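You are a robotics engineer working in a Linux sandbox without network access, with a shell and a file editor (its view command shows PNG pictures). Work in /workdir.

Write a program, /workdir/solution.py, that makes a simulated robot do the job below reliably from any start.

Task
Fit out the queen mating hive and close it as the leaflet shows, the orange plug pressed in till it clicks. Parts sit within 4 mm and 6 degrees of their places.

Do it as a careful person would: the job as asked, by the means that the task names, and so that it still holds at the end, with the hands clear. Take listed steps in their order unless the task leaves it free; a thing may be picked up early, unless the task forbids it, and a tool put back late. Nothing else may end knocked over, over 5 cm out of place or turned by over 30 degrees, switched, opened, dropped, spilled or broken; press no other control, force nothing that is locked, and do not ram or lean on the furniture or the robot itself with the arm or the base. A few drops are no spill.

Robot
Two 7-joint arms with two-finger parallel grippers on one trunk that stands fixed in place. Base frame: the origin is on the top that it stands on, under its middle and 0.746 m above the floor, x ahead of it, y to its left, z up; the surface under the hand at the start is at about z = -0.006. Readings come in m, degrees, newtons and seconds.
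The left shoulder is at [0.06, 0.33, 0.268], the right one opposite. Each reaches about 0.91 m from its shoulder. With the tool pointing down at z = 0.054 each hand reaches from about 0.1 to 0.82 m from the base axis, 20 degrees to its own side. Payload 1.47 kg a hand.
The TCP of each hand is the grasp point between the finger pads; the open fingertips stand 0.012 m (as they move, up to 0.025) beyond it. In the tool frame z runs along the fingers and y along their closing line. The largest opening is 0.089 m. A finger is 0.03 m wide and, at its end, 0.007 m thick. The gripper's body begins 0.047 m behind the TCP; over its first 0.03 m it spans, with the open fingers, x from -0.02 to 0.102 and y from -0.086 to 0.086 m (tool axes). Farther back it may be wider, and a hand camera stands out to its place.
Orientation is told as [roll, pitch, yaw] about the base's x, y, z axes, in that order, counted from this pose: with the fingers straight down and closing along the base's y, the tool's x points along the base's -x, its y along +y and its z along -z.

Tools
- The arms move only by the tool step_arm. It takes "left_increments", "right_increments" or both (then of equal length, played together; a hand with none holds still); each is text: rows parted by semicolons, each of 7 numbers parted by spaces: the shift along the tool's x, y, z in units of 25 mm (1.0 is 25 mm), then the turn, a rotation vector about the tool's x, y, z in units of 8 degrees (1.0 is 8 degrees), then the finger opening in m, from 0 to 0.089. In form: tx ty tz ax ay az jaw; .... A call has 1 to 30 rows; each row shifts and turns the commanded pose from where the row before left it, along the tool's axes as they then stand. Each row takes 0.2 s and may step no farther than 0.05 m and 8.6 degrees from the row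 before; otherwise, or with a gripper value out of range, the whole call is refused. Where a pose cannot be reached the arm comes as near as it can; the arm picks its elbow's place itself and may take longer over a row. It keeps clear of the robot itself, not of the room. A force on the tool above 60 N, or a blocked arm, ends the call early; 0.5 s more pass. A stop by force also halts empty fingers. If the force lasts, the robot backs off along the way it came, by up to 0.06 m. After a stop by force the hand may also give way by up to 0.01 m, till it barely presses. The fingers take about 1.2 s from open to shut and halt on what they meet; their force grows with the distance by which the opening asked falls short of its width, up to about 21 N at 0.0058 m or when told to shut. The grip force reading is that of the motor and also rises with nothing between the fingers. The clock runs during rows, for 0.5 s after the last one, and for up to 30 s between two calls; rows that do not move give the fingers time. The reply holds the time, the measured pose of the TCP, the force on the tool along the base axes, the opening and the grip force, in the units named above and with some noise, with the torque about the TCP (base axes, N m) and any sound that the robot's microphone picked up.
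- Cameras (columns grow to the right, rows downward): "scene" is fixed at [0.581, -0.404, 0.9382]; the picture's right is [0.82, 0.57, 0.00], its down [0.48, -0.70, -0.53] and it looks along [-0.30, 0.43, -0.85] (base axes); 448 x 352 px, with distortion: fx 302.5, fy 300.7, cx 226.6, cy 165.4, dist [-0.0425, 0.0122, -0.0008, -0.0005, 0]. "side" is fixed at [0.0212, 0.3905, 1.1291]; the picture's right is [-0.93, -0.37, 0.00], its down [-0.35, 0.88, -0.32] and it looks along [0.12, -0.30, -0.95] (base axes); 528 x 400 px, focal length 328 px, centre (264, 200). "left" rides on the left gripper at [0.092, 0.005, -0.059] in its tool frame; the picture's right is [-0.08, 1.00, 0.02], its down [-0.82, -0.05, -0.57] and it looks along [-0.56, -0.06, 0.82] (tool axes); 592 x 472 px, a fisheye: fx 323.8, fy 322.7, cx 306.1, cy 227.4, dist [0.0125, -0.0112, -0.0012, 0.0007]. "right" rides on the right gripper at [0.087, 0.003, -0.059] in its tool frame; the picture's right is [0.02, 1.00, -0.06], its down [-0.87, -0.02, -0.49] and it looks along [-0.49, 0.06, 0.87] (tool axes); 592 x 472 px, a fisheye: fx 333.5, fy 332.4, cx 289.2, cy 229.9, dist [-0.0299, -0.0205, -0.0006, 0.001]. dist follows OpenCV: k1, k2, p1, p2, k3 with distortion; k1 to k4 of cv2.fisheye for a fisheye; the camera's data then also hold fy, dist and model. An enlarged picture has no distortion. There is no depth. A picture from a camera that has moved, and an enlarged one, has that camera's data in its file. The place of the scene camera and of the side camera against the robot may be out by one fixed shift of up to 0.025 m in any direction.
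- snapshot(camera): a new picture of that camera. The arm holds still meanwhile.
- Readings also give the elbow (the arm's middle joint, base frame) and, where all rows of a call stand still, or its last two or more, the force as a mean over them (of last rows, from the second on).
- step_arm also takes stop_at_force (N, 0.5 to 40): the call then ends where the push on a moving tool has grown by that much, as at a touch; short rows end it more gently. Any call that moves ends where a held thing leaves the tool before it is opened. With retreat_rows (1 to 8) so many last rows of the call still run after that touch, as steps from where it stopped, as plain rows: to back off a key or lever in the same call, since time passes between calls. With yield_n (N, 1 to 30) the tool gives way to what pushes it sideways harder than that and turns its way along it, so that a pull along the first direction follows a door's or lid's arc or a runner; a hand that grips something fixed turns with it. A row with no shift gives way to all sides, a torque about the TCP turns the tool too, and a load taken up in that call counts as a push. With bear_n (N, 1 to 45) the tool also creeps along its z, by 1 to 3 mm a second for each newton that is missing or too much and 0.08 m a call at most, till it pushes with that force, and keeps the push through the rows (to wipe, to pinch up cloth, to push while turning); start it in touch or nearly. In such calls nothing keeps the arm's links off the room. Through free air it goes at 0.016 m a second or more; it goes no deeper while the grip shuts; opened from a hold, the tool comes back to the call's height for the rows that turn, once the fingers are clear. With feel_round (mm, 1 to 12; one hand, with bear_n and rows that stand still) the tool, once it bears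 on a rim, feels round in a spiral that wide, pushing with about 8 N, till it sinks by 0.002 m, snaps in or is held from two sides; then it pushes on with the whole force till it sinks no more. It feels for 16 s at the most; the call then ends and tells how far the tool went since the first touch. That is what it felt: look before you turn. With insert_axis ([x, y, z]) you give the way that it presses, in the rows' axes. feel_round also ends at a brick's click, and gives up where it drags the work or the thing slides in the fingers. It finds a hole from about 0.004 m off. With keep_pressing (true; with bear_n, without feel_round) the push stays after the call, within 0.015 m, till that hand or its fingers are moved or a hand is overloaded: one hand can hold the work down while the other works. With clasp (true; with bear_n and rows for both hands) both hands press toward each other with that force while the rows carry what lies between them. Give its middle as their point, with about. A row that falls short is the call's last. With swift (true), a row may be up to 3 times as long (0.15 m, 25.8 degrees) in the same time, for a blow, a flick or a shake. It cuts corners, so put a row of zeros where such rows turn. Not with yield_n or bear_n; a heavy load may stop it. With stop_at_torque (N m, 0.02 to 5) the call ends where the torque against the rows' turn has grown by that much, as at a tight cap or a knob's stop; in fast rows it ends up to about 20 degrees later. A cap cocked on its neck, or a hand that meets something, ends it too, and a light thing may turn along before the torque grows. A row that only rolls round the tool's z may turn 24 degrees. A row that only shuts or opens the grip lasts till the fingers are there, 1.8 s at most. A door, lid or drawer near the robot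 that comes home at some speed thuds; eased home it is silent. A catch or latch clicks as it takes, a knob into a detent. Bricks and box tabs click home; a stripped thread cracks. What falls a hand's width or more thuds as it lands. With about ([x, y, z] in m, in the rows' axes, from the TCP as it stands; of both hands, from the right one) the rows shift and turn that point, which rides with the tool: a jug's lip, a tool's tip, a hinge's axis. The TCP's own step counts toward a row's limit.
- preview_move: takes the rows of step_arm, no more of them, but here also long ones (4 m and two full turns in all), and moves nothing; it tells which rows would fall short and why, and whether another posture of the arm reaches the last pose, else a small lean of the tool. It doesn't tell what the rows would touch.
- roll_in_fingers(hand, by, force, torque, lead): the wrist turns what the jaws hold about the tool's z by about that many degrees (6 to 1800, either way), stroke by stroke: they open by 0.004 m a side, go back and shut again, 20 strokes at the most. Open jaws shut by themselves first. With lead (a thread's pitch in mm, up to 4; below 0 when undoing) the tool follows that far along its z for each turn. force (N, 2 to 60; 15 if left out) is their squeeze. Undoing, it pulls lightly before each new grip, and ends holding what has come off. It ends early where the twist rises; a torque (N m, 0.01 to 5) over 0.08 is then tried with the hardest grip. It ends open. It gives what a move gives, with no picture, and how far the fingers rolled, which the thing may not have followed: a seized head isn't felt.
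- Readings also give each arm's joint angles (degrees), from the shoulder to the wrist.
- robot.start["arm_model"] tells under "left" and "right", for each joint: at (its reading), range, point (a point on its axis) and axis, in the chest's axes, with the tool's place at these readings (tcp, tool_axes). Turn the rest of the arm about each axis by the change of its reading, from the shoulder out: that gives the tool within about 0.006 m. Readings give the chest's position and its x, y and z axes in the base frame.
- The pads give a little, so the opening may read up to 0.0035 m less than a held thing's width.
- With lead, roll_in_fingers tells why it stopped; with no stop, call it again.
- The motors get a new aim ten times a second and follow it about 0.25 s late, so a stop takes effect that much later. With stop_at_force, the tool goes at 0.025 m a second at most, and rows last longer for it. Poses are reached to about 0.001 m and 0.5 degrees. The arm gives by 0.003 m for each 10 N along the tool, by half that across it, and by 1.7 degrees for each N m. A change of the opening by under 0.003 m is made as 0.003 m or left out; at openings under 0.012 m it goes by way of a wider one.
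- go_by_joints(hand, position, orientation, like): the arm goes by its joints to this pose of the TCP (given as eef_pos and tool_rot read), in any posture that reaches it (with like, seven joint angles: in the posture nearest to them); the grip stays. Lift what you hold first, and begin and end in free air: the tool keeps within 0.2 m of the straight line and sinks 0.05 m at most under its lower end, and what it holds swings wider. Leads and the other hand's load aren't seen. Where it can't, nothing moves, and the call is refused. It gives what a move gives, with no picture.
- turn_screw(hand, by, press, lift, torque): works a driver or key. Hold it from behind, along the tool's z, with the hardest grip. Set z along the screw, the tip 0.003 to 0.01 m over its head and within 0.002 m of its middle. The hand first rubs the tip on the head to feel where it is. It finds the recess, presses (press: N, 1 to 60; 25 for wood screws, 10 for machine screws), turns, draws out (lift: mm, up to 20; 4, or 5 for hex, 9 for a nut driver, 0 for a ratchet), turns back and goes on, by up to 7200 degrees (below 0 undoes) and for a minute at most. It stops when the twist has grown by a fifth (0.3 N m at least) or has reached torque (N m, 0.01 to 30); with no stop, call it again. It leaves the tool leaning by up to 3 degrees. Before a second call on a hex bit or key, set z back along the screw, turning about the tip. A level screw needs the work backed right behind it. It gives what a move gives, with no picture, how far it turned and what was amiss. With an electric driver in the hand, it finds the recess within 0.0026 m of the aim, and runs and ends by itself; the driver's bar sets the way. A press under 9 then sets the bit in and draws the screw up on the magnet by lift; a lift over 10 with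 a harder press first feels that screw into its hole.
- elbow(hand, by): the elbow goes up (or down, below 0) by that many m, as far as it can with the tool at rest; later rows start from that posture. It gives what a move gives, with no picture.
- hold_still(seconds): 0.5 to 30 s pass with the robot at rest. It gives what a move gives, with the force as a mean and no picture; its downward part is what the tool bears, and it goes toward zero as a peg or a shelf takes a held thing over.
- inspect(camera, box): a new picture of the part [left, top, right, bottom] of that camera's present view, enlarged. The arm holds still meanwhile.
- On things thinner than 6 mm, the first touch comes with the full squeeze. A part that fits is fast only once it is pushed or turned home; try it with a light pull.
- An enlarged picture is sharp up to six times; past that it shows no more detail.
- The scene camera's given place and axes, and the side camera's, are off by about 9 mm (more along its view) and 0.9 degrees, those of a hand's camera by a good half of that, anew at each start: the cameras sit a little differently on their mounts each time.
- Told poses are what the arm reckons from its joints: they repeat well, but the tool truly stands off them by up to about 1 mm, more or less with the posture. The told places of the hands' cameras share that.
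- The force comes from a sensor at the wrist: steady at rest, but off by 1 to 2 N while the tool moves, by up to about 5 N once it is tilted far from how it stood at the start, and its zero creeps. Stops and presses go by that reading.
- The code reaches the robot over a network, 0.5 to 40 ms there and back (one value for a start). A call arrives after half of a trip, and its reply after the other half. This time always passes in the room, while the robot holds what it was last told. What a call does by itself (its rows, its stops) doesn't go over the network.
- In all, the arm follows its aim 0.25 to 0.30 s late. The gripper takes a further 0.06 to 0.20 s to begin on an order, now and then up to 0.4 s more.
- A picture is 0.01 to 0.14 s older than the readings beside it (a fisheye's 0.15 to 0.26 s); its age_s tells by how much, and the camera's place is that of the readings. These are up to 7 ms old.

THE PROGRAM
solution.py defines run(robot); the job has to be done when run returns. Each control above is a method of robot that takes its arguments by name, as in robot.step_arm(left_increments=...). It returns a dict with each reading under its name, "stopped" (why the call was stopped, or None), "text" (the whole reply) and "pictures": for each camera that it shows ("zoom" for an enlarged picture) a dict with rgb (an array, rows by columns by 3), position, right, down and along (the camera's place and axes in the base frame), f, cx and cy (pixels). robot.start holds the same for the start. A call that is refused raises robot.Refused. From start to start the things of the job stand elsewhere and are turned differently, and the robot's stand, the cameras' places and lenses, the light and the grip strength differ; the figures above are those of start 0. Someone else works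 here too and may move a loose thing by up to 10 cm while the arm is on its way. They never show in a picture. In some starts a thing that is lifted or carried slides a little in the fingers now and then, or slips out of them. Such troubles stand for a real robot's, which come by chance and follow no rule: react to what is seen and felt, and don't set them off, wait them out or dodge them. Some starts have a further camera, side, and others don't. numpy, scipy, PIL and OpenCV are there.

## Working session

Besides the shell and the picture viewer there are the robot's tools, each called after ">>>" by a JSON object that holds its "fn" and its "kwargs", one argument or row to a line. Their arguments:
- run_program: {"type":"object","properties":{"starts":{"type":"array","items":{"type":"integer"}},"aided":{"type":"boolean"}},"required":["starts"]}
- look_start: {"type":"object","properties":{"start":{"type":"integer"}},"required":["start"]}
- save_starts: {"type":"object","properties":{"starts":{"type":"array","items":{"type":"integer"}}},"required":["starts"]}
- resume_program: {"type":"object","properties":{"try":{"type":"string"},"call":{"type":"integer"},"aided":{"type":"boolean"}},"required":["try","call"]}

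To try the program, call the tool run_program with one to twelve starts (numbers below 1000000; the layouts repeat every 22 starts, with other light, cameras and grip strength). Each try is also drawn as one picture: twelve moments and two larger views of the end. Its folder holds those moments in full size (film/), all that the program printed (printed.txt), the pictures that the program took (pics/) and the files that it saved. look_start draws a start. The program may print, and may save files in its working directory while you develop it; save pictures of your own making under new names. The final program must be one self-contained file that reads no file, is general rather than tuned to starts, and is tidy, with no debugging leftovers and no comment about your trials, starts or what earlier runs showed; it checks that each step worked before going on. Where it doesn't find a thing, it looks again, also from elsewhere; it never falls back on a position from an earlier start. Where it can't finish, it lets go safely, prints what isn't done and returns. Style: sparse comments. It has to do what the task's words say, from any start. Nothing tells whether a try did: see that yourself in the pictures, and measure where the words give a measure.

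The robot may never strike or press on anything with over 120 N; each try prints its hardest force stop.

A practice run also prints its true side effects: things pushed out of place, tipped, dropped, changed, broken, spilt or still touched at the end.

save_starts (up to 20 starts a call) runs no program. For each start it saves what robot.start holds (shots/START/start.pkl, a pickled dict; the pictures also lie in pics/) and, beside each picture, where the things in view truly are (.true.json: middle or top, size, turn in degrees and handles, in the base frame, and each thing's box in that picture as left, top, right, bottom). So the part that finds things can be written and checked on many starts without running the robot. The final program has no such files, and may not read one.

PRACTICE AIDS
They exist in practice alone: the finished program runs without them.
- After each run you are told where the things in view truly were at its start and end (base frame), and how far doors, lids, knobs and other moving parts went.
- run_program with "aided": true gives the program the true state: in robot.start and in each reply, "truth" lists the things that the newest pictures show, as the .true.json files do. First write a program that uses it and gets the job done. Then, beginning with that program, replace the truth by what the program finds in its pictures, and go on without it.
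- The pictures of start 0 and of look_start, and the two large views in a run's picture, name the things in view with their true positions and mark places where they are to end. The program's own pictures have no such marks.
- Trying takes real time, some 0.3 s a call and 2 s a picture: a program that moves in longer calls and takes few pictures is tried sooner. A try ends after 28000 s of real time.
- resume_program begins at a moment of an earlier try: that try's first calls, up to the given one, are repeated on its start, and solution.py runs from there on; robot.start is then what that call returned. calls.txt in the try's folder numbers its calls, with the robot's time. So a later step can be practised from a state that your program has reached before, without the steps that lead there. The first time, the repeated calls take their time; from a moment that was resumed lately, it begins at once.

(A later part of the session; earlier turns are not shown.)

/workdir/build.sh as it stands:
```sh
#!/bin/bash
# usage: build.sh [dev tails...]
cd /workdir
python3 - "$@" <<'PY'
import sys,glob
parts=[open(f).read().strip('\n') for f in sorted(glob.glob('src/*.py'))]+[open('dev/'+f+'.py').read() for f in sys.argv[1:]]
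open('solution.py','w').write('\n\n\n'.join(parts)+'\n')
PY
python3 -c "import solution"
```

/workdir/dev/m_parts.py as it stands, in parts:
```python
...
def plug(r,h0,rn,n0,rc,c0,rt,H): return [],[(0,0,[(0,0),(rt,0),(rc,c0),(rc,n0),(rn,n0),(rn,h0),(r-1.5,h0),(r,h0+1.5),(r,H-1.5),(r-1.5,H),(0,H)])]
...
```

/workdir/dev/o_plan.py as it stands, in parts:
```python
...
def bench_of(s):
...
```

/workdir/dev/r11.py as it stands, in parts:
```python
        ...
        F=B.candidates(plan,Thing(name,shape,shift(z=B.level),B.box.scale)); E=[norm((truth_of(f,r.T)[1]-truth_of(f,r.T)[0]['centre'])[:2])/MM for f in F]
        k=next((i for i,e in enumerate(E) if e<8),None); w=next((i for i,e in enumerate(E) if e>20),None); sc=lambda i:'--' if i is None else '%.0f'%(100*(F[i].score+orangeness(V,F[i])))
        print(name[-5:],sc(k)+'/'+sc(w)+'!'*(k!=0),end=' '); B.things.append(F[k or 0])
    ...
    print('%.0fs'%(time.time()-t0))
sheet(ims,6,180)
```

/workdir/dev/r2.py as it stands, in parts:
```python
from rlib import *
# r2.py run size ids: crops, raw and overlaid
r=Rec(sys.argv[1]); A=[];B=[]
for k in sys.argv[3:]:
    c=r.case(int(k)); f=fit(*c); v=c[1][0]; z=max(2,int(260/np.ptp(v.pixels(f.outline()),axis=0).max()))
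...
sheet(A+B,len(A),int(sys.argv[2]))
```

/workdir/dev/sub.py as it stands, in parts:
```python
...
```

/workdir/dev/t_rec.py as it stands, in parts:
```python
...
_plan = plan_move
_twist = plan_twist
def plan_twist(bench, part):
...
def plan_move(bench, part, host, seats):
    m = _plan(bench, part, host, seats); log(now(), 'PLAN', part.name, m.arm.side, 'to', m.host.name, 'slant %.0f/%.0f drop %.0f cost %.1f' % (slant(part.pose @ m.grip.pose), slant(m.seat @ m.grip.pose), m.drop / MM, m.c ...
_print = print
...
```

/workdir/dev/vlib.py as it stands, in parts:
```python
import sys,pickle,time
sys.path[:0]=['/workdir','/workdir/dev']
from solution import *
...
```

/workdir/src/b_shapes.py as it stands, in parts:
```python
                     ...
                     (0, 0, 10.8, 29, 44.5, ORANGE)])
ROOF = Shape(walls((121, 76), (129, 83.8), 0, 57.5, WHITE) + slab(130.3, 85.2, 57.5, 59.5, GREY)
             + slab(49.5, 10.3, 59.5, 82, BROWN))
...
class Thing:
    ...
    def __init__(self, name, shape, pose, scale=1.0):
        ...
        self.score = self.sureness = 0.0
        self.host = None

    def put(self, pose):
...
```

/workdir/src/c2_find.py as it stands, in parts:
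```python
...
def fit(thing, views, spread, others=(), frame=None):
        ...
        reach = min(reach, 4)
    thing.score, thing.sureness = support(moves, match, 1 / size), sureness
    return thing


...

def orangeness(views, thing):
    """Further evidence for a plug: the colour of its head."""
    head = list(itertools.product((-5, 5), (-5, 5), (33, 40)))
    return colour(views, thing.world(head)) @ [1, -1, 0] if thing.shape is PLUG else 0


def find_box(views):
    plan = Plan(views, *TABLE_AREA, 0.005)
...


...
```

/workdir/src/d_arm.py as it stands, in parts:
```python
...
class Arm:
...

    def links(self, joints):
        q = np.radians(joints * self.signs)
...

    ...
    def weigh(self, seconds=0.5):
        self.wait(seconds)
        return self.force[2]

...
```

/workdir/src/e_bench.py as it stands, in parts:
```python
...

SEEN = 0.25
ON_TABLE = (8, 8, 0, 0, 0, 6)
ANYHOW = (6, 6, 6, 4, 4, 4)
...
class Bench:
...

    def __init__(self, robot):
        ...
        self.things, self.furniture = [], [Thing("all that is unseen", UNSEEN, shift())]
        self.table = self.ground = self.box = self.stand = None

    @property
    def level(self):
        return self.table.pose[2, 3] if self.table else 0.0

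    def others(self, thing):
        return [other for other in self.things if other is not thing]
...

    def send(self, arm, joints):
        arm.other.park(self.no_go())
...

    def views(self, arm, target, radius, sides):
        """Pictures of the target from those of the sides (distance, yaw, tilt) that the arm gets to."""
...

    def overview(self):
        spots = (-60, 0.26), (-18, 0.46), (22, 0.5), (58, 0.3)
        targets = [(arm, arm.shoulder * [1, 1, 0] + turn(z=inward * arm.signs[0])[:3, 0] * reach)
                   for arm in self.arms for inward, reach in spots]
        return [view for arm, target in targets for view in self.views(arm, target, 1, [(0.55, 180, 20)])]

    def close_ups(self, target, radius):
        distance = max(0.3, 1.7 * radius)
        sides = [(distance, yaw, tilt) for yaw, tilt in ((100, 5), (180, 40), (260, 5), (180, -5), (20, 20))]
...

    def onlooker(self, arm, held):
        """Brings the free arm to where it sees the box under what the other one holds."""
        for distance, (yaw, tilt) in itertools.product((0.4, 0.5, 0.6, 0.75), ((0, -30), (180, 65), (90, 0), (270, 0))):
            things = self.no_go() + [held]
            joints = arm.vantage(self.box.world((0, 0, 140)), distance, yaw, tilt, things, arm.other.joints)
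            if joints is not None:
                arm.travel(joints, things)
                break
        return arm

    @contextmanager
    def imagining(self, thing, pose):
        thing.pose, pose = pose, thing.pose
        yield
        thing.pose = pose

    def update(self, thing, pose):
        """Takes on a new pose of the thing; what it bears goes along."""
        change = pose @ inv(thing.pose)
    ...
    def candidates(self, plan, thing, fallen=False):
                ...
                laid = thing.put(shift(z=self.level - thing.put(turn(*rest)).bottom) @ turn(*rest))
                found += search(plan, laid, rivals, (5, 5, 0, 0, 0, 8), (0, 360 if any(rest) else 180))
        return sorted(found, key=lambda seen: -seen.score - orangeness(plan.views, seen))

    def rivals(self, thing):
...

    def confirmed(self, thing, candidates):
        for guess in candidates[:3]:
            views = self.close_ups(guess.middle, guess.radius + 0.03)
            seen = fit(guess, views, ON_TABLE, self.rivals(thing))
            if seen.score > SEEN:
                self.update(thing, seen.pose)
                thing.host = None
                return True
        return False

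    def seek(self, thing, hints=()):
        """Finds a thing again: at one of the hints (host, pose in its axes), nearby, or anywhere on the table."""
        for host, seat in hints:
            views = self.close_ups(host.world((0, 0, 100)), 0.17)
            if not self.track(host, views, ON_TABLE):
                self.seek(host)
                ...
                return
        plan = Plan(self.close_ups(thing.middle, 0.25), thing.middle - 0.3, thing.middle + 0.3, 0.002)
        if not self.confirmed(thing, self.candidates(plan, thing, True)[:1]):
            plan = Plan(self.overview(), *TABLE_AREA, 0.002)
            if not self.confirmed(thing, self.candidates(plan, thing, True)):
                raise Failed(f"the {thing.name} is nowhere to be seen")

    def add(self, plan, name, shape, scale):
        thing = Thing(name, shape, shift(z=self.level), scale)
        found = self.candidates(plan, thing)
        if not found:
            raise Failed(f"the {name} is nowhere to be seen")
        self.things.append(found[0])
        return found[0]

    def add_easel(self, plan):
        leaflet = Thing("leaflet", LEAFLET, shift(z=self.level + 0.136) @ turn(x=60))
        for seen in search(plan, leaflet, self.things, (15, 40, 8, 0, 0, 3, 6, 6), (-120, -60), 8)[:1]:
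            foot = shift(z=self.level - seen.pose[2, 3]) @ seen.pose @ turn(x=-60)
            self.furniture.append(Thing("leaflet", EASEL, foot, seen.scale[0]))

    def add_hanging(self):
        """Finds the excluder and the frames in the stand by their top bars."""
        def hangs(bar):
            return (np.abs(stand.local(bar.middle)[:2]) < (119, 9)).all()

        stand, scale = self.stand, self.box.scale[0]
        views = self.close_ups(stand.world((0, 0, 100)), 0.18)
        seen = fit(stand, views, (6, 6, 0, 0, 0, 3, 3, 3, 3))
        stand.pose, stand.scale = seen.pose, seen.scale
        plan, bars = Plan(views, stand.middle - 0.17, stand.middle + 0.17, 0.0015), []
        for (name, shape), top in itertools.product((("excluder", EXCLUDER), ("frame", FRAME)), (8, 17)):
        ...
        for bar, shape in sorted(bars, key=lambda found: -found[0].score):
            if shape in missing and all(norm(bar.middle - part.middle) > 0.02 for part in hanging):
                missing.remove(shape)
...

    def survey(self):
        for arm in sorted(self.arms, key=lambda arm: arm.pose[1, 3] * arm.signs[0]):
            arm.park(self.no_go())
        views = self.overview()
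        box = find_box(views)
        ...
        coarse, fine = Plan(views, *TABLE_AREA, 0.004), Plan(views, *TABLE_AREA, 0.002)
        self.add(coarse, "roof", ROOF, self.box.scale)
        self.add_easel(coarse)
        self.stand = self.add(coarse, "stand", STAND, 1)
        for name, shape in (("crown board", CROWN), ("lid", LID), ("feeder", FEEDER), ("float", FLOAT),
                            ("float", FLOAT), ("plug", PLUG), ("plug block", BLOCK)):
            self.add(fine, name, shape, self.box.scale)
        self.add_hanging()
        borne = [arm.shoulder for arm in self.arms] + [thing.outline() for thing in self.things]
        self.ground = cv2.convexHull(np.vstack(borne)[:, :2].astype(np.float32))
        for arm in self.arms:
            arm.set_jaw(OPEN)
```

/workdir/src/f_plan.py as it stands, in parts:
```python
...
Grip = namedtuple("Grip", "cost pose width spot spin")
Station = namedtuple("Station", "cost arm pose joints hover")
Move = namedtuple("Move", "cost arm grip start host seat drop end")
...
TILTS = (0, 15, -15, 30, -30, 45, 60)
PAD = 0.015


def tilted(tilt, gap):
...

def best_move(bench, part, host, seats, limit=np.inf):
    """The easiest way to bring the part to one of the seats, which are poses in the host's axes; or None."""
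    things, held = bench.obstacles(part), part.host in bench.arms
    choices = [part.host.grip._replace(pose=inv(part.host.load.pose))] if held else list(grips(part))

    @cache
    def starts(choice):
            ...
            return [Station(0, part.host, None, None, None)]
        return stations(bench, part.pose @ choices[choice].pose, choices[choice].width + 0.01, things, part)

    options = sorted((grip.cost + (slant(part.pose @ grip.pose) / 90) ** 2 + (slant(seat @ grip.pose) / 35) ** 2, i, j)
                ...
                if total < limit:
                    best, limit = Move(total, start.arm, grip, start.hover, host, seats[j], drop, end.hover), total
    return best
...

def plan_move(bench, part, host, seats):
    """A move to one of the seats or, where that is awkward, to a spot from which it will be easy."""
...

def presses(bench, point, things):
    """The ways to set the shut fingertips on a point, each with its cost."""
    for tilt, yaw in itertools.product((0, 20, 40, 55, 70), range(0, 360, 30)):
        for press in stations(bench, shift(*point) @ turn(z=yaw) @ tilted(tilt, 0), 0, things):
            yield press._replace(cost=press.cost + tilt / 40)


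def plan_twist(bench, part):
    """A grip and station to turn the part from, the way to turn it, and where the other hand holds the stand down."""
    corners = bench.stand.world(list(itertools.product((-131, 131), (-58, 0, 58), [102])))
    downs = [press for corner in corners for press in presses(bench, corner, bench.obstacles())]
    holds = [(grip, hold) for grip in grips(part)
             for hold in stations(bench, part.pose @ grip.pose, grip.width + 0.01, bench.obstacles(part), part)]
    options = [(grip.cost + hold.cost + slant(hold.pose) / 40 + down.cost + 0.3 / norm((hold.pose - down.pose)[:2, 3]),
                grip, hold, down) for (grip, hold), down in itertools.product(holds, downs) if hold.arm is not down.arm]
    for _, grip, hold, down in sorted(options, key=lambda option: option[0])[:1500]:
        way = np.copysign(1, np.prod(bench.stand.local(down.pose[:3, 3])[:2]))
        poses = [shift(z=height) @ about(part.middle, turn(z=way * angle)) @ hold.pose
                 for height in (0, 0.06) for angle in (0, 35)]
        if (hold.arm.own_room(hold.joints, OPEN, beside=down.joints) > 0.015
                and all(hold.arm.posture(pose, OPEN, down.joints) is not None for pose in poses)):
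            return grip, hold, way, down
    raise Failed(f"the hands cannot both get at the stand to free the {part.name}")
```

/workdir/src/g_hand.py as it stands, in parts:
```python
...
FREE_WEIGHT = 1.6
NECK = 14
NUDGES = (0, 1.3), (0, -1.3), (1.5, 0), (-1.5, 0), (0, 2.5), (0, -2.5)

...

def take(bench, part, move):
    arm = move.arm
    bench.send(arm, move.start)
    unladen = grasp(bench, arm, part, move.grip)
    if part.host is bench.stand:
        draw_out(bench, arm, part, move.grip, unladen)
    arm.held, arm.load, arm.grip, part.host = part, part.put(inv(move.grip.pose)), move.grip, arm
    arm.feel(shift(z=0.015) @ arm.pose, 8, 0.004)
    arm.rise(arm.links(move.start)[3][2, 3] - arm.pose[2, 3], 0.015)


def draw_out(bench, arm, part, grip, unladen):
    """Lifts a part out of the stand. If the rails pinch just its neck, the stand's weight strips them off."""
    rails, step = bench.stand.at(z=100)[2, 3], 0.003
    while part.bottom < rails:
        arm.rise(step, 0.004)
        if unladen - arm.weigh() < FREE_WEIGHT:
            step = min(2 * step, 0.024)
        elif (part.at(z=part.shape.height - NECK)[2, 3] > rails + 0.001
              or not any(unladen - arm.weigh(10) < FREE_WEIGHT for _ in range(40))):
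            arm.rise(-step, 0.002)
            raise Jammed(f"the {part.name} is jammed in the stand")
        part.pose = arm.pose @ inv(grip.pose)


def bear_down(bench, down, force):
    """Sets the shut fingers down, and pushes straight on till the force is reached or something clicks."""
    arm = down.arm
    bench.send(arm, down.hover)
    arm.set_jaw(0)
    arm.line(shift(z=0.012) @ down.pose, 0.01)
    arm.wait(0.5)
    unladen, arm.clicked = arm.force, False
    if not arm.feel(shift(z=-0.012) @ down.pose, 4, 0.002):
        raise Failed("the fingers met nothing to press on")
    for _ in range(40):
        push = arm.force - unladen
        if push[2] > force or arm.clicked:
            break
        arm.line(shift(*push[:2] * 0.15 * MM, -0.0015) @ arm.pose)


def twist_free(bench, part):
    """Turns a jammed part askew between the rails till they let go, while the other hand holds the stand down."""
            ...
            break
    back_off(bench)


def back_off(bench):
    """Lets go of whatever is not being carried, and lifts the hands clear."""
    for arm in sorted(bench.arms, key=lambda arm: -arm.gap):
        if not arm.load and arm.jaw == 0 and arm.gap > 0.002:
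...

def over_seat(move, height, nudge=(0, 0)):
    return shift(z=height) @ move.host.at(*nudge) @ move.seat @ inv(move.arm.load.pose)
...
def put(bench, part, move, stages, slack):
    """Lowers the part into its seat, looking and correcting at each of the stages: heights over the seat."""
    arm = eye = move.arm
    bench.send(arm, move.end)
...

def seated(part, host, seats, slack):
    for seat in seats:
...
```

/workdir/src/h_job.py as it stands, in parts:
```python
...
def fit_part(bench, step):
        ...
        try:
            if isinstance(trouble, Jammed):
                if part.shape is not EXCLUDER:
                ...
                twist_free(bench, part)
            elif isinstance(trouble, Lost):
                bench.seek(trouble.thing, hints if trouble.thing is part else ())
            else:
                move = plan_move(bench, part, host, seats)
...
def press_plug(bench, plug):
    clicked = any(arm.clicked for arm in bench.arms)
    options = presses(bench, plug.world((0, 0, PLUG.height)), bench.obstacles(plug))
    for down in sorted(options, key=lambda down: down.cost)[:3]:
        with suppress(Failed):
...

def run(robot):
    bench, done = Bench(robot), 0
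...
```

View /workdir/view/a.jpg

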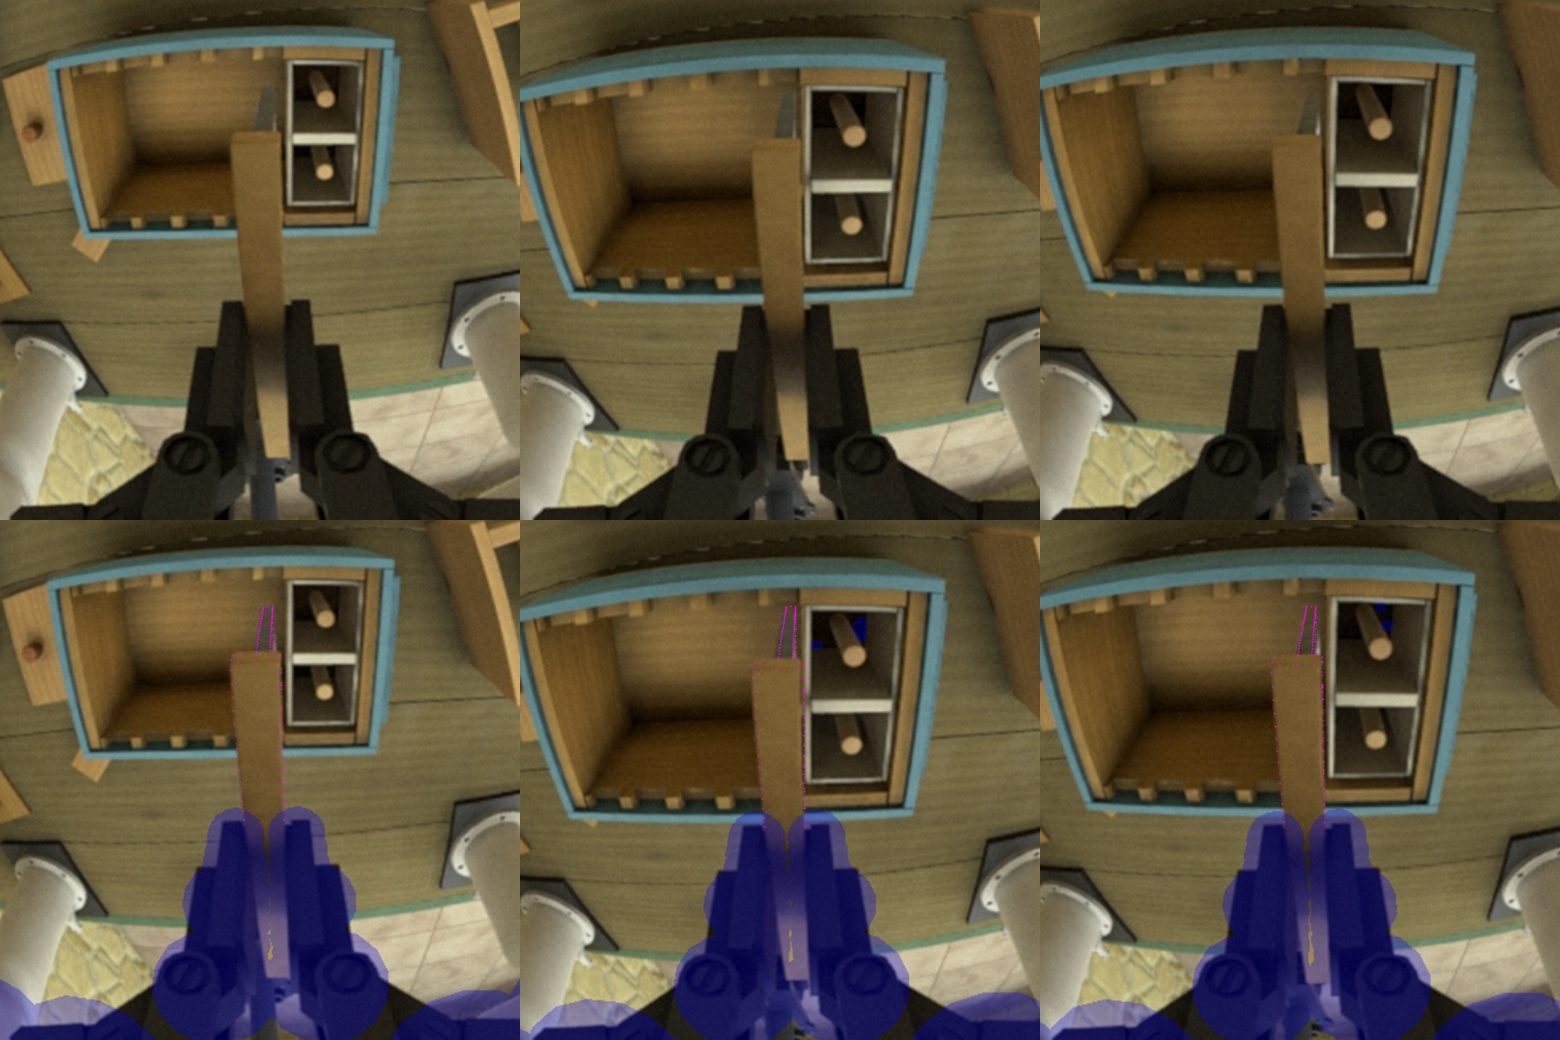

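```bash
cd /workdir && cat > /tmp/e2.py <<'E'
import sys; sys.path.insert(0,'/workdir/dev')
from sub import *
# ---- bench
between('src/e_bench.py','    def send(self','    def views(','''    def park(self, arm):
        try:
            arm.park(self.no_go())
        except NoWay:
            arm.other.park(self.no_go())
            arm.park(self.no_go())

    def send(self, arm, joints):
        self.park(arm.other)
        arm.travel(joints, self.no_go())

''')
between('src/e_bench.py','    def overview(','    def close_ups','''    def overview(self):
        """Pictures of the whole table, each time from other spots."""
        aside, spots = next(self.asides), ((-60, 0.26), (-18, 0.46), (22, 0.5), (58, 0.3))
        targets = [(arm, arm.shoulder * [1, 1, 0] + turn(z=(inward + aside) * arm.signs[0])[:3, 0] * reach)
                   for arm in self.arms for inward, reach in spots]
        return [view for arm, target in targets for view in self.views(arm, target, 1, [(0.55, 180, 20)])]

''')
sub('src/e_bench.py','''self.box = self.stand = None
''','''self.box = self.stand = None
        self.asides = itertools.cycle((0, 18, -18))
''')
between('src/e_bench.py','    def onlooker(','    @contextmanager','''    def onlooker(self, arm, held):
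        """Brings the free arm to where it sees the box and, from the side, what the other one holds over it."""
        target, things = self.box.world((0, 0, 150)), self.no_go() + [held]
        side = (heading(arm.other.pose[:3, 1]) - heading(target - arm.shoulder) + 90) % 180 - 90
        ways = (0.7 * side, -30), (0.7 * side + 180, 65), (0, -30), (180, 65), (90, 0), (270, 0)
        for (yaw, tilt), distance in itertools.product(ways, (0.4, 0.5, 0.6, 0.75)):
            joints = arm.vantage(target, distance, yaw, tilt, things, arm.other.joints)
            if joints is not None:
                with suppress(NoWay):
                    return arm.travel(joints, things)

    def register(self, view):
        """Shifts a view so that it agrees with the others on where the box is."""
        seen = fit(self.box, [view], (4, 4, 4), self.others(self.box))
        if seen.score > SEEN:
            view.told = self.box.pose @ inv(seen.pose) @ view.told

''')
sub('src/e_bench.py','''                found += search(plan, laid, rivals, (5, 5, 0, 0, 0, 8), (0, 360 if any(rest) else 180))
        return sorted(found, key=lambda seen: -seen.score - orangeness(plan.views, seen))
''','''                found += search(plan, laid, rivals, (5, 5, 0, 0, 0, 8), (0, 360 if any(rest) else 180),
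                                6 if thing.radius > 0.07 else 14)
        return sorted(found, key=lambda seen: -seen.score)
''')
between('src/e_bench.py','    def confirmed(','    def seek(','''    def confirmed(self, thing, candidates):
        """Takes a close look at the likeliest places, and settles on the best if it bears the thing out."""
        looked = []
        for guess in candidates:
            if len(looked) < 3 and all(seen.score < SURE and norm(guess.middle - seen.middle) > 0.01 for seen in looked):
                views = self.close_ups(guess.middle, guess.radius + 0.03)
                looked.append(fit(guess, views, ON_TABLE, self.rivals(thing)))
        best = max(looked, key=lambda seen: seen.score, default=None)
        if best is None or best.score < SEEN:
            return False
        self.update(thing, best.pose)
        thing.scale, thing.host = best.scale, None
        return True

''')
between('src/e_bench.py','        plan = Plan(self.close_ups(thing.middle, 0.25)','    def add_hanging','''        plan = Plan(self.close_ups(thing.middle, 0.25), thing.middle - 0.3, thing.middle + 0.3, 0.002)
        if not self.confirmed(thing, self.candidates(plan, thing, True)[:1]):
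            self.seek_everywhere(thing)

    def seek_everywhere(self, thing):
        if not self.confirmed(thing, self.candidates(Plan(self.overview(), *TABLE_AREA, 0.002), thing, True)):
            raise Failed(f"the {thing.name} is nowhere to be seen")

    def add(self, plan, name, shape):
        thing = Thing(name, shape, shift(z=self.level), self.box.scale)
        found = self.candidates(plan, thing)
        if found and found[0].score > SURE:
            thing = found[0]
        elif not self.confirmed(thing, found):
            self.seek_everywhere(thing)
        self.things.append(thing)
        return thing

    def add_easel(self, plan):
        def behind_box(guess):
            return guess.middle[0] > self.box.middle[0] + 0.1

        leaflet = Thing("leaflet", LEAFLET, shift(z=self.level + 0.136) @ turn(x=60))
        for seen in search(plan, leaflet, self.things, (15, 40, 8, 0, 0, 3, 6, 6), (-120, -60), 8, behind_box)[:1]:
            foot = shift(z=self.level - seen.pose[2, 3]) @ seen.pose @ turn(x=-60)
            self.furniture.append(Thing("leaflet", EASEL, foot, seen.scale[0]))

''')
between('src/e_bench.py','    def add_hanging','        plan, bars =','''    def add_hanging(self, radius):
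        """Looks for the top bars of the excluder and the frames in the stand; tells whether all were found."""
        def hangs(bar):
            return (np.abs(stand.local(bar.middle)[:2]) < (119, 9)).all()

        stand, scale = self.stand, self.box.scale[0]
        views = self.close_ups(stand.world((0, 0, 100)), radius)
        seen = fit(stand, views, ANY_SIZE)
        stand.pose, stand.scale = seen.pose, seen.scale
''')
between('src/e_bench.py','            if shape in missing and','    def survey','''            if shape in missing and bar.score > SEEN and all(norm(bar.middle - part.middle) > 0.014 for part in hanging):
                missing.remove(shape)
                hanging.append(Thing(bar.name, shape, bar.pose, scale))
                hanging[-1].host, hanging[-1].score = stand, bar.score
        if not missing:
            self.things += hanging
        return not missing

''')
sub('src/e_bench.py','''            arm.park(self.no_go())
        views = self.overview()''','''            self.park(arm)
        views = self.overview()''')
between('src/e_bench.py','        self.add(coarse, "roof"','        borne =','''        self.add_easel(coarse)
        self.add(coarse, "roof", ROOF)
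        self.stand = self.add(coarse, "stand", STAND)
        for name, shape in (("crown board", CROWN), ("lid", LID), ("feeder", FEEDER), ("float", FLOAT),
                            ("float", FLOAT), ("plug", PLUG)):
            self.add(fine, name, shape)
        with suppress(Failed):
            self.add(fine, "plug block", BLOCK)
        if not any(self.add_hanging(radius) for radius in (0.18, 0.21, 0.25)):
            raise Failed("the frames and the excluder are not all to be seen in the stand")
''')
sub('src/e_bench.py','SEEN = 0.25\n','SEEN = 0.22\nSURE = 0.36\n')
# plug colour counts in its score
sub('src/c2_find.py','thing.score, thing.sureness = support(moves, match, 1 / size), sureness','thing.score, thing.sureness = support(moves, match, 1 / size) * orangeness(views, thing), sureness')
between('src/c2_find.py','def orangeness','def find_box','''def orangeness(views, thing):
    """How much more the edges count for a plug whose head shows the right colour."""
    head = list(itertools.product((-5, 5), (-5, 5), (33, 40)))
    return 0.5 + 4 * colour(views, thing.world(head)) @ [1, -1, 0] if thing.shape is PLUG else 1


''')
sub('src/b_shapes.py','        self.host = None\n','        self.host, self.pinched = None, False\n')
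# ---- plan
sub('src/f_plan.py','''Station = namedtuple("Station", "cost arm pose joints hover")''','''Station = namedtuple("Station", "cost arm pose joints hover helper pull", defaults=(None, 0))''')
sub('src/f_plan.py','PAD = 0.015\n','PAD = 0.015\nSTAND_WEIGHT, HOLD_DOWN, HARDEST_PULL = 4.5, 35, 12\n')
between('src/f_plan.py','def presses(',None,'')
sub('src/f_plan.py','def best_move(','''def presses(bench, point, things):
    """The ways to set the shut fingertips on a point, the easiest first."""
    found = [press._replace(cost=press.cost + tilt / 40)
             for tilt, yaw in itertools.product((0, 20, 40, 55, 70), range(0, 360, 30))
             for press in stations(bench, shift(*point) @ turn(z=yaw) @ tilted(tilt, 0), 0, things)]
    return sorted(found, key=lambda press: press.cost)


def hold_downs(bench):
    """The ways to press on the stand's end boards, or on its rails between the parts that hang there."""
    stand = bench.stand
    taken = sorted([-131, 131] + [stand.local(part.middle)[0] for part in bench.things if part.host is stand])
    spots = [*itertools.product((-131, 131), (-45, 0, 45)), *itertools.product(np.add(taken[1:], taken[:-1]) / 2, (-62, 62))]
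    return [(np.array(spot), presses(bench, stand.world((*spot, 102)), bench.obstacles())) for spot in spots]


def steadied(stand, start, downs):
    """The station with a helper: the other hand holding the stand down where that allows the hardest pull."""
    def levers(spot):
        return np.append(STAND.high.max(0)[:2] - spot, STAND.high.max(0)[:2] + spot)

    def pull(spot, force=HOLD_DOWN):
        steadying = 0.85 * force * levers(spot) + STAND_WEIGHT * levers(0)
        return min(*steadying / levers(stand.local(start.pose[:3, 3])[:2]), HARDEST_PULL)

    options = [(2 * (HARDEST_PULL / pull(spot) - 1) + down.cost / 3, pull(spot), down)
               for spot, ways in downs for down in ways if down.arm is not start.arm]
    for cost, allowed, down in sorted(options, key=lambda option: option[0]):
        if all(start.arm.own_room(joints, OPEN, beside=down.joints) > 0.025 for joints in (start.joints, start.hover)):
            return start._replace(cost=start.cost + cost, helper=down, pull=allowed)
    return start._replace(cost=start.cost + 10, pull=pull(0, 0))


def best_move(''')
sub('src/f_plan.py','''        return stations(bench, part.pose @ choices[choice].pose, choices[choice].width + 0.01, things, part)
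''','''        found = stations(bench, part.pose @ choices[choice].pose, choices[choice].width + 0.01, things, part)
        return [steadied(bench.stand, start, downs) for start in found] if downs else found
''')
sub('src/f_plan.py','''if held else list(grips(part))
''','''if held else list(grips(part))
    downs = hold_downs(bench) if part.pinched else None
''')
sub('src/f_plan.py','grip, start.hover, host, seats[j], drop, end.hover)','grip, start, host, seats[j], drop, end)')
# ---- hand
between('src/g_hand.py','def take(','def bear_down','''def take(bench, part, move):
    arm, start = move.arm, move.start
    if start.helper:
        bear_down(bench, start.helper, HOLD_DOWN)
        arm.travel(start.hover, bench.no_go())
    else:
        bench.send(arm, start.hover)
    unladen = pull_free(bench, part, move) if part.pinched else grasp(bench, arm, part, move.grip)
    if part.host is bench.stand:
        draw_out(bench, arm, part, move.grip, unladen)
    arm.held, arm.load, arm.grip, part.host, part.pinched = part, part.put(inv(move.grip.pose)), move.grip, arm, False
    arm.feel(shift(z=0.015) @ arm.pose, 8, 0.004)
    arm.rise(arm.links(start.hover)[3][2, 3] - arm.pose[2, 3], 0.015)
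    if start.helper:
        lift_clear(bench, arm.other)


def depth_in(stand, part):
    return stand.at(z=100)[2, 3] - part.bottom


def draw_out(bench, arm, part, grip, unladen):
    """Lifts a part out of the stand. If the rails pinch just a frame's neck, the stand's weight strips them off."""
    def hangs_free(seconds):
        return (unladen - arm.weigh(seconds))[2] < FREE_WEIGHT

    step = 0.003
    while (depth := depth_in(bench.stand, part)) > 0:
        arm.rise(step, 0.004)
        if hangs_free(0.5):
            step = min(2 * step, 0.024)
        elif not (part.shape is FRAME and depth > NECK * part.scale[2] and any(hangs_free(10) for _ in range(30))):
            arm.rise(-step, 0.002)
            raise Jammed(f"the {part.name} is pinched in the stand")
        part.pose = arm.pose @ inv(grip.pose)


def pull_free(bench, part, move):
    """Draws a pinched part up stroke by stroke, with a fresh grip for each, since it creeps out of the fingers."""
    arm = move.arm
    for _ in range(10):
        unladen = grasp(bench, arm, part, move.grip)
        depth = depth_in(bench.stand, part)
        stroke = min(depth - 0.012, 0.027) if depth > 0.018 else 0.027
        if pull_steadily(arm, stroke, min(move.start.pull, 0.6 * arm.squeeze), unladen):
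            return unladen
        let_go(arm, move.grip)
    raise Jammed(f"the {part.name} does not come out of the stand")


def pull_steadily(arm, stroke, pull, unladen):
    """Keeps up an upward pull for the length of the stroke; tells whether the part came free."""
    course, heights = arm.pose, []
    while arm.pose[2, 3] < course[2, 3] + stroke and arm.gap > 0.002:
        push, pose = arm.force - unladen, arm.pose
        if pull + push[2] > 1:
            course = about(course[:3, 3], turn(z=4 * np.trunc(arm.torque[2] / 0.6))) @ course
            ahead = pose[2, 3] - course[2, 3] + min((pull + 1 + push[2]) * GIVE[2], 0.003)
            arm.line(shift(*(push * GIVE)[:2], ahead) @ course)
            if (unladen - arm.weigh())[2] < FREE_WEIGHT and arm.gap > 0.002:
                return True
        else:
            arm.wait(8)
            heights.append(arm.pose[2, 3])
            if len(heights) > 8 and heights[-1] < heights[-9] + pull * 0.2 * MM:
                raise Jammed("it sticks fast between the stand's rails")
    return False


''')
sub('src/g_hand.py','''    arm.wait(0.5)
    unladen, arm.clicked = arm.force, False''','''    unladen, arm.clicked = arm.weigh(), False''')
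sub('src/g_hand.py','shift(*push[:2] * 0.15 * MM, -0.0015)','shift(*(push * GIVE)[:2], -0.0015)')
sub('src/g_hand.py','NECK = 14\n','NECK = 0.079\nGIVE = np.array([0.15, 0.15, 0.43]) * MM\n')
between('src/g_hand.py','def twist_free','def over_seat','''def let_go(arm, grip):
    arm.held = arm.load = None
    arm.set_jaw(release_gap(grip))
    arm.rise(0.035, 0.005)


def lift_clear(bench, arm):
    """Lets go of anything but a carried part, and lifts the hand over all that stands on the table."""
    if not arm.load and arm.jaw == 0 and arm.gap > 0.002:
        arm.set_jaw(max(arm.gap + 0.006, 0.014))
    for _ in range(3):
        hand = arm.balls(arm.joints, arm.gap, arm.load)[0]
        lacking = bench.level + 0.17 - (hand[:, 2] - hand[:, 3]).min()
        if lacking > 0.003:
            arm.feel(shift(z=lacking) @ arm.pose, 6, 0.005)
    if not arm.load:
        arm.set_jaw(OPEN)


def back_off(bench):
    for arm in sorted(bench.arms, key=lambda arm: -arm.gap):
        with suppress(Failed):
            lift_clear(bench, arm)


def sight(bench, move, eyes):
    """Looks how the load sits in the fingers, and tells whether its host is in view too."""
    arm, part = move.arm, move.arm.held
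    part.pose = arm.pose @ arm.load.pose
    views = [eye.look((move.host.pose @ move.seat)[:3, 3] * [1, 1, 0] + (bench.level + 0.13) * UP, 0.2) for eye in eyes]
    found = move.host is bench.table or any(bench.track(move.host, [view], DRIFT) for view in views)
    for view in views[1:]:
        bench.register(view)
    edge_on = part.shape in (EXCLUDER, FRAME) and len(eyes) == 1
    slide, swing = (1, 0.4) if edge_on else (6, 8)
    if bench.track(part, views, (slide, 1, slide, 1.5, swing, arm.grip.spin), part.pose @ arm.grip.spot):
        arm.load = part.put(inv(arm.pose) @ part.pose)
    return found


''')
between('src/g_hand.py','    arm = eye = move.arm','def seated','''    def call_onlooker():
        if arm.other not in eyes and move.host is not bench.table:
            bench.onlooker(arm.other, part)
            eyes.append(arm.other)

    arm, eyes = move.arm, [move.arm]
    bench.send(arm, move.end.hover)
    if not sight(bench, move, eyes):
        call_onlooker()
        if not sight(bench, move, eyes):
            raise Lost(bench.box)
    arm.line(over_seat(move, np.clip(altitude(move), stages[0], stages[0] + 0.025)), 0.015)
    arm.feel(over_seat(move, stages[0]), 4, 0.004)
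    for stage, below in zip(stages, [*stages[1:], move.drop]):
        for _ in range(3):
            sight(bench, move, eyes)
            arm.settle(over_seat(move, stage))
            if lower(move, below, slack):
                break
            arm.line(over_seat(move, stage), 0.005)
            call_onlooker()
        else:
            raise Failed(f"the {part.name} does not go in")
    part.pose, part.host = move.host.pose @ move.seat, None if move.host is bench.table else bench.box
    let_go(arm, move.grip)
    arm.jaw = OPEN
    arm.line(backed(arm.pose, 0.04), 0.02)
    if part.host:
        views = [eye.look(part.middle, part.radius + 0.04) for eye in eyes]
        bench.track(move.host, views, DRIFT)
        if not bench.track(part, views, (4, 4, 12, 4, 4, 4)):
            raise Lost(part)


''')
sub('src/d_arm.py','''        self.wait(seconds)
        return self.force[2]''','''        self.wait(seconds)
        return self.force''')
sub('src/d_arm.py','''    def links(self''','''    @property
    def squeeze(self):
        return self.readings[self.side + "_grip_force"]

    def links(self''')
# ---- job
between('src/h_job.py','            if isinstance(trouble, Jammed):','            else:\n                move','''            if isinstance(trouble, Lost):
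                bench.seek(trouble.thing, hints if trouble.thing is part else ())
''')
sub('src/h_job.py','''            back_off(bench)
    raise Failed(f"the {step.name} could''','''            back_off(bench)
            if isinstance(trouble, Jammed):
                if part.pinched:
                    break
                part.pinched = True
    raise Failed(f"the {step.name} could''')
between('src/h_job.py','def run(',None,'''def clear_hands(bench):
    """Sets down whatever is still held, and parks the arms."""
    for part in [arm.held for arm in bench.arms if arm.held]:
        with suppress(Failed):
            put(bench, part, plan_move(bench, part, bench.table, list(free_seats(bench, part))), [0.01], 0.01)
    back_off(bench)
    for arm in bench.arms:
        with suppress(Failed):
            bench.park(arm)


def run(robot):
    bench, done = Bench(robot), 0
    try:
        bench.survey()
        for step in STEPS:
            part = fit_part(bench, step)
            if part.shape is PLUG:
                press_plug(bench, part)
            done += 1
    except Failed as trouble:
        print(f"Stopped: {trouble}. Not done: {', '.join(step.name for step in STEPS[done:])}.")
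    clear_hands(bench)
''')
between('dev/t_rec.py','_twist = plan_twist','def plan_move','')
sub('dev/t_rec.py',"m.drop / MM, m.cost)); return m","m.drop / MM, m.cost), 'pull %.1f' % m.start.pull if m.start.pull else '', 'at %s slant %.0f' % (fmt(bench.stand.local(m.start.helper.pose[:3, 3]), 0), slant(m.start.helper.pose)) if m.start.helper else ''); return m")
E
python3 /tmp/e2.py && ./build.sh t_common t_rec && cd dev && cat > o_pull.py <<'E'
from o_plan import *
for s in [int(a) for a in sys.argv[1:]] or (0,1,3,5,6,8,11,12,13,14,16,18,21):
    B=bench_of(s); t0=time.time()
    for st in ALL_STEPS[:4]:
        part=[t for t in B.things if t.name==NAMES[st.name] and t.host is not B.box][0]; seats=[shift(*np.array(st.place)*B.box.scale*MM)@turn(z=a) for a in (0,180)]
        if st.name!='excluder': part.pose=B.box.pose@seats[0]; part.host=B.box
    part.pinched=True; m=solution._plan(B,part,B.box,seats); h=m.start.helper
    builtins.print(s,m.arm.side,'slant %.0f y %.0f drop %.0f cost %.1f pull %.1f'%(slant(m.start.pose),m.grip.spot[1,3]/MM,m.drop/MM,m.cost,m.start.pull),h and (fmt(B.stand.local(h.pose[:3,3]),0),round(slant(h.pose)),'%.1f'%h.cost),'%.0fs'%(time.time()-t0))
E
python3 o_pull.py
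```

```text
0 left slant 15 y 0 drop 9 cost 1.1 pull 10.7 ('[75 -62 127]', 0, '0.1') 10s
1 right slant 15 y 32 drop 6 cost 2.2 pull 11.6 ('[-137 -49 127]', 55, '1.5') 11s
3 right slant 15 y 0 drop 10 cost 10.8 pull 2.7 None 7s
5 left slant 15 y 0 drop 9 cost 1.1 pull 10.6 ('[75 62 125]', 0, '0.0') 12s
6 left slant 30 y 32 drop 5 cost 4.9 pull 7.7 ('[75 -65 130]', 20, '0.8') 10s
8 right slant 15 y 31 drop 6 cost 2.5 pull 12.0 ('[-136 -7 125]', 70, '2.7') 7s
11 left slant 0 y 0 drop 12 cost 1.1 pull 10.4 ('[75 -62 126]', 0, '0.0') 12s
12 left slant 0 y 0 drop 12 cost 1.1 pull 10.4 ('[75 62 126]', 0, '0.0') 11s
13 right slant 0 y 0 drop 13 cost 1.5 pull 12.0 ('[-136 52 124]', 70, '2.0') 12s
14 right slant 0 y 0 drop 12 cost 1.1 pull 10.3 ('[75 -62 126]', 0, '0.0') 8s
16 left slant 0 y 0 drop 12 cost 1.1 pull 10.4 ('[74 62 126]', 0, '0.0') 7s
18 right slant 15 y 31 drop 6 cost 2.1 pull 11.7 ('[-138 -49 128]', 55, '1.4') 10s
21 right slant 0 y 0 drop 12 cost 1.4 pull 12.0 ('[-136 -52 124]', 70, '2.1') 8s
```

```bash
cd /workdir/dev && sed -i 's/(F\[i\].score+orangeness(V,F\[i\]))/F[i].score/; s/^sheet(ims,6,180)/if ims: sheet(ims,6,180)/' r11.py && python3 r11.py; grep -n "roof" ../runs/024_start44/out.txt | head -5 | cut -c1-120
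```

```text
start4 board 51/21 lid 50/20 eeder 55/16 float 42/11 float 41/11 plug 35/9 block 36/31 29s
start20 board 50/21 lid 35/24 eeder 52/15 float 39/12 float 37/12 plug 34/17 block 37/14 29s
start9 board 45/21 lid 48/19 eeder 50/14 float 36/12 float 29/12 plug 26/13 block 35/22 30s
start44 board 43/17 lid 43/16 eeder 42/20 float 33/10 float 21/10 plug 35/11 block 39/14 30s
start45 board 46/35 lid 48/18 eeder 44/16 float 34/10 float 30/10 plug 24/9 block 31/18 32s
start46 board 46/21 lid 48/17 eeder 47/20 float 37/12 float 36/12 plug 31/15 block 37/24 27s
start49 board 50/19 lid 46/20 eeder 31/14 float 42/12 float 33/12 plug 42/9 block 35/20 31s
start50 board 49/33 lid 52/20 eeder 56/15 float 44/12 float 38/12 plug 33/8 block 41/14 31s
start51 board 38/21 lid 49/18 eeder 35/14 float 36/11 float 29/11 plug 39/12 block 29/32! 28s
start52 board 48/19 lid 50/18 eeder 45/16 float 38/11 float 35/11 plug 23/9 block 31/22 30s
start62 board 36/13 lid 50/20 eeder 50/16 float 39/14 float 38/14 plug 37/8 block 43/21 29s
4:   found roof 0.40 [1.1 0.4 -0.1] y0.2 t0/0
168:1156 #778 STEP 11 roof
169:1156 #778 PLAN roof left to box slant 0/0 drop 0 cost 0.1
170:1159 #781   track 120 roof  0.22 d [-0.6 1.2 -0.0] [0.0 -0.0 -1.0] err [0.5 1.5 -0.1] y-0.8 t0/0 NOT SEEN
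171:1159 #781 SAY roof: the roof is not where it was
```

```bash
cd /workdir/dev && python3 r2.py 024_start44 450 120 && grep -h "track" ../runs/02[0-4]*/out.txt | awk '{n=$5; s=$6; if($6=="board"){s=$7; if($7=="held"){n=n"_h"; s=$8}} else if($6=="held"){n=n"_h"; s=$7}; a[n]=a[n]" "s} END{for(k in a) print k, a[k]}' | python3 -c "
import sys,numpy as np
for l in sys.stdin:
    k,*v=l.split(); v=np.sort(np.array(v,float)); print(k,len(v),v[:6],np.median(v))"
```

```text
120 0.21; crown 9 [0.38 0.39 0.41 0.43 0.45 0.47] 0.45
stand 5 [0.37 0.38 0.53 0.61 0.69] 0.53
feeder 21 [0.33 0.42 0.43 0.44 0.47 0.49] 0.67
float_h 31 [0.25 0.28 0.3  0.31 0.31 0.31] 0.42
lid_h 4 [0.36 0.36 0.45 0.47] 0.405
lid 6 [0.34 0.41 0.45 0.53 0.54 0.57] 0.49
crown_h 4 [0.39 0.41 0.43 0.45] 0.42
roof_h 3 [0.47 0.47 0.55] 0.47
box 151 [0.   0.   0.37 0.39 0.4  0.4 ] 0.54
frame_h 17 [0.22 0.26 0.26 0.28 0.34 0.35] 0.45
frame 13 [0.07 0.32 0.49 0.52 0.6  0.6 ] 0.63
excluder 44 [0.03 0.08 0.1  0.19 0.2  0.28] 0.55
plug_h 4 [0.33 0.35 0.36 0.37] 0.355
excluder_h 31 [0.31 0.32 0.32 0.32 0.33 0.33] 0.35
roof 7 [0.21 0.22 0.24 0.24 0.31 0.33] 0.24
feeder_h 14 [0.42 0.45 0.49 0.52 0.59 0.63] 0.64
plug 11 [0.03 0.24 0.29 0.29 0.31 0.32] 0.32
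float 43 [0.11 0.3  0.31 0.33 0.34 0.34] 0.47
```

View /workdir/view/a.jpg

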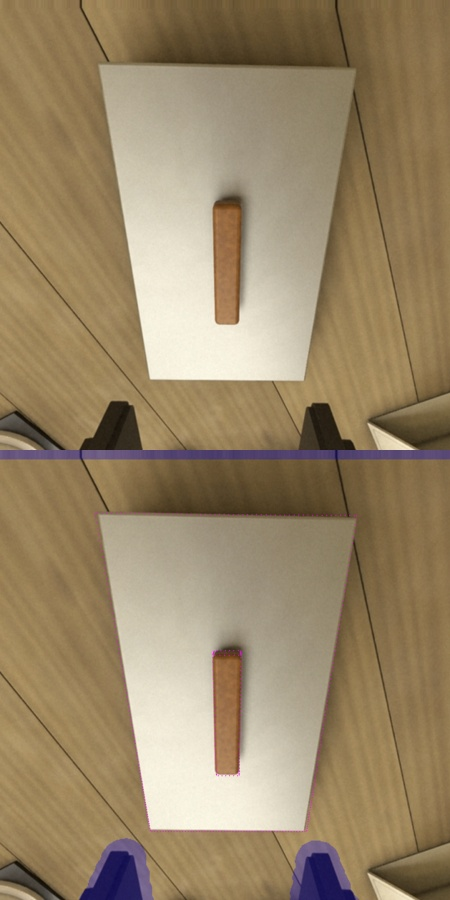

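```bash
cd /workdir/dev && cat > r13.py <<'E'
from rlib import *
for run in ('024_start44','023_start20','022_start20'):
    r=Rec(run)
    for k,f in enumerate(r.fits):
        if f[0][0]=='roof':
            c=list(r.case(k)); a=fit(*c); c[2]=(8,8,3,0,0,6); b=fit(*c); c[2]=(8,8,0,0,0,6,2,2); e=fit(*c)
            print(run,k,f[5],'%.2f %.2f dz %.1f %.2f'%(a.score,b.score,(b.middle-a.middle)[2]/MM,e.score),(e.scale/a.scale-1)*100,'scale %.4f %.4f'%(r.B.box.scale[0],SC[int(run.split('start')[1])%22]),'level',r.B.level/MM)
E
python3 r13.py; grep -h "^scale" ../runs/024*/out.txt | tr '\n' ' '; python3 -c "
from vlib import *
print((SC[[s%22 for s in (44,45,46,49,50,51,52,62)]]*100))"
```

```text
024_start44 120 False 0.21 0.52 dz -2.9 0.63 [-0.77 -1.41  0.  ] scale 1.0157 1.0167 level -5.787292363878649
024_start44 122 False 0.25 0.53 dz -2.8 0.63 [-0.75 -1.39  0.  ] scale 1.0157 1.0167 level -5.787292363878649
024_start44 124 False 0.24 0.53 dz -2.9 0.63 [-0.8  -1.45  0.  ] scale 1.0157 1.0167 level -5.787292363878649
024_start44 126 False 0.24 0.51 dz -3.2 0.63 [-0.9  -1.55 -0.  ] scale 1.0157 1.0167 level -5.787292363878649
023_start20 10 False 0.53 0.56 dz -0.3 0.63 [-0.38 -1.08  0.  ] scale 0.9856 0.9858 level -9.311223612597459
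023_start20 11 False 0.43 0.42 dz -0.0 0.54 [ 0.09 -0.49  0.  ] scale 0.9856 0.9858 level -9.311223612597459
023_start20 12 True 0.56 0.39 dz -0.1 0.30 [-0.04  1.48  0.  ] scale 0.9856 0.9858 level -9.311223612597459
023_start20 14 True 0.53 0.48 dz -0.2 0.52 [-0.29  0.52  0.  ] scale 0.9856 0.9858 level -9.311223612597459
023_start20 16 True 0.57 0.56 dz -0.1 0.57 [0.21 0.73 0.  ] scale 0.9856 0.9858 level -9.311223612597459
023_start20 19 False 0.65 0.64 dz -0.0 0.63 [0.54 0.46 0.  ] scale 0.9856 0.9858 level -9.311223612597459
scale 1.0157 level -5.8 scale 1.0512 level -6.6 scale 0.9477 level -0.5 scale 1.0325 level -1.1 scale 1.0694 level -7.0 scale 0.9423 level -10.3 scale 1.0460 level -0.8 scale 1.0387 level -5.1 [101.67 105.11  94.69 103.3  106.87  93.93 104.53 103.5 ]
```

```bash
cd /workdir && cat > /tmp/e3.py <<'E'
import sys; sys.path.insert(0,'/workdir/dev')
from sub import *
sub('src/b_shapes.py','slab(130.3, 85.2,','slab(129.8, 84.5,')
sub('src/e_bench.py','ON_TABLE = (8, 8, 0, 0, 0, 6)','ON_TABLE = (8, 8, 0, 0, 0, 6, 1, 1)')
sub('src/e_bench.py','thing.scale, thing.host = best.scale, None','thing.host = None')
sub('src/e_bench.py','''        thing = Thing(name, shape, shift(z=self.level), self.box.scale)
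        found = self.candidates(plan, thing)
        if found and found[0].score > SURE:
            thing = found[0]
        elif not self.confirmed(thing, found):
''','''        unplaced = Thing(name, shape, shift(z=self.level), self.box.scale)
        found = self.candidates(plan, unplaced)
        thing = found[0] if found else unplaced
        if thing.score < SURE and not self.confirmed(thing, found):
''')
sub('src/h_job.py','''    options = presses(bench, plug.world((0, 0, PLUG.height)), bench.obstacles(plug))
    for down in sorted(options, key=lambda down: down.cost)[:3]:''','''    for down in presses(bench, plug.world((0, 0, PLUG.height)), bench.obstacles(plug))[:3]:''')
E
python3 /tmp/e3.py && ./build.sh t_common t_rec
```

```text
(no output)
```

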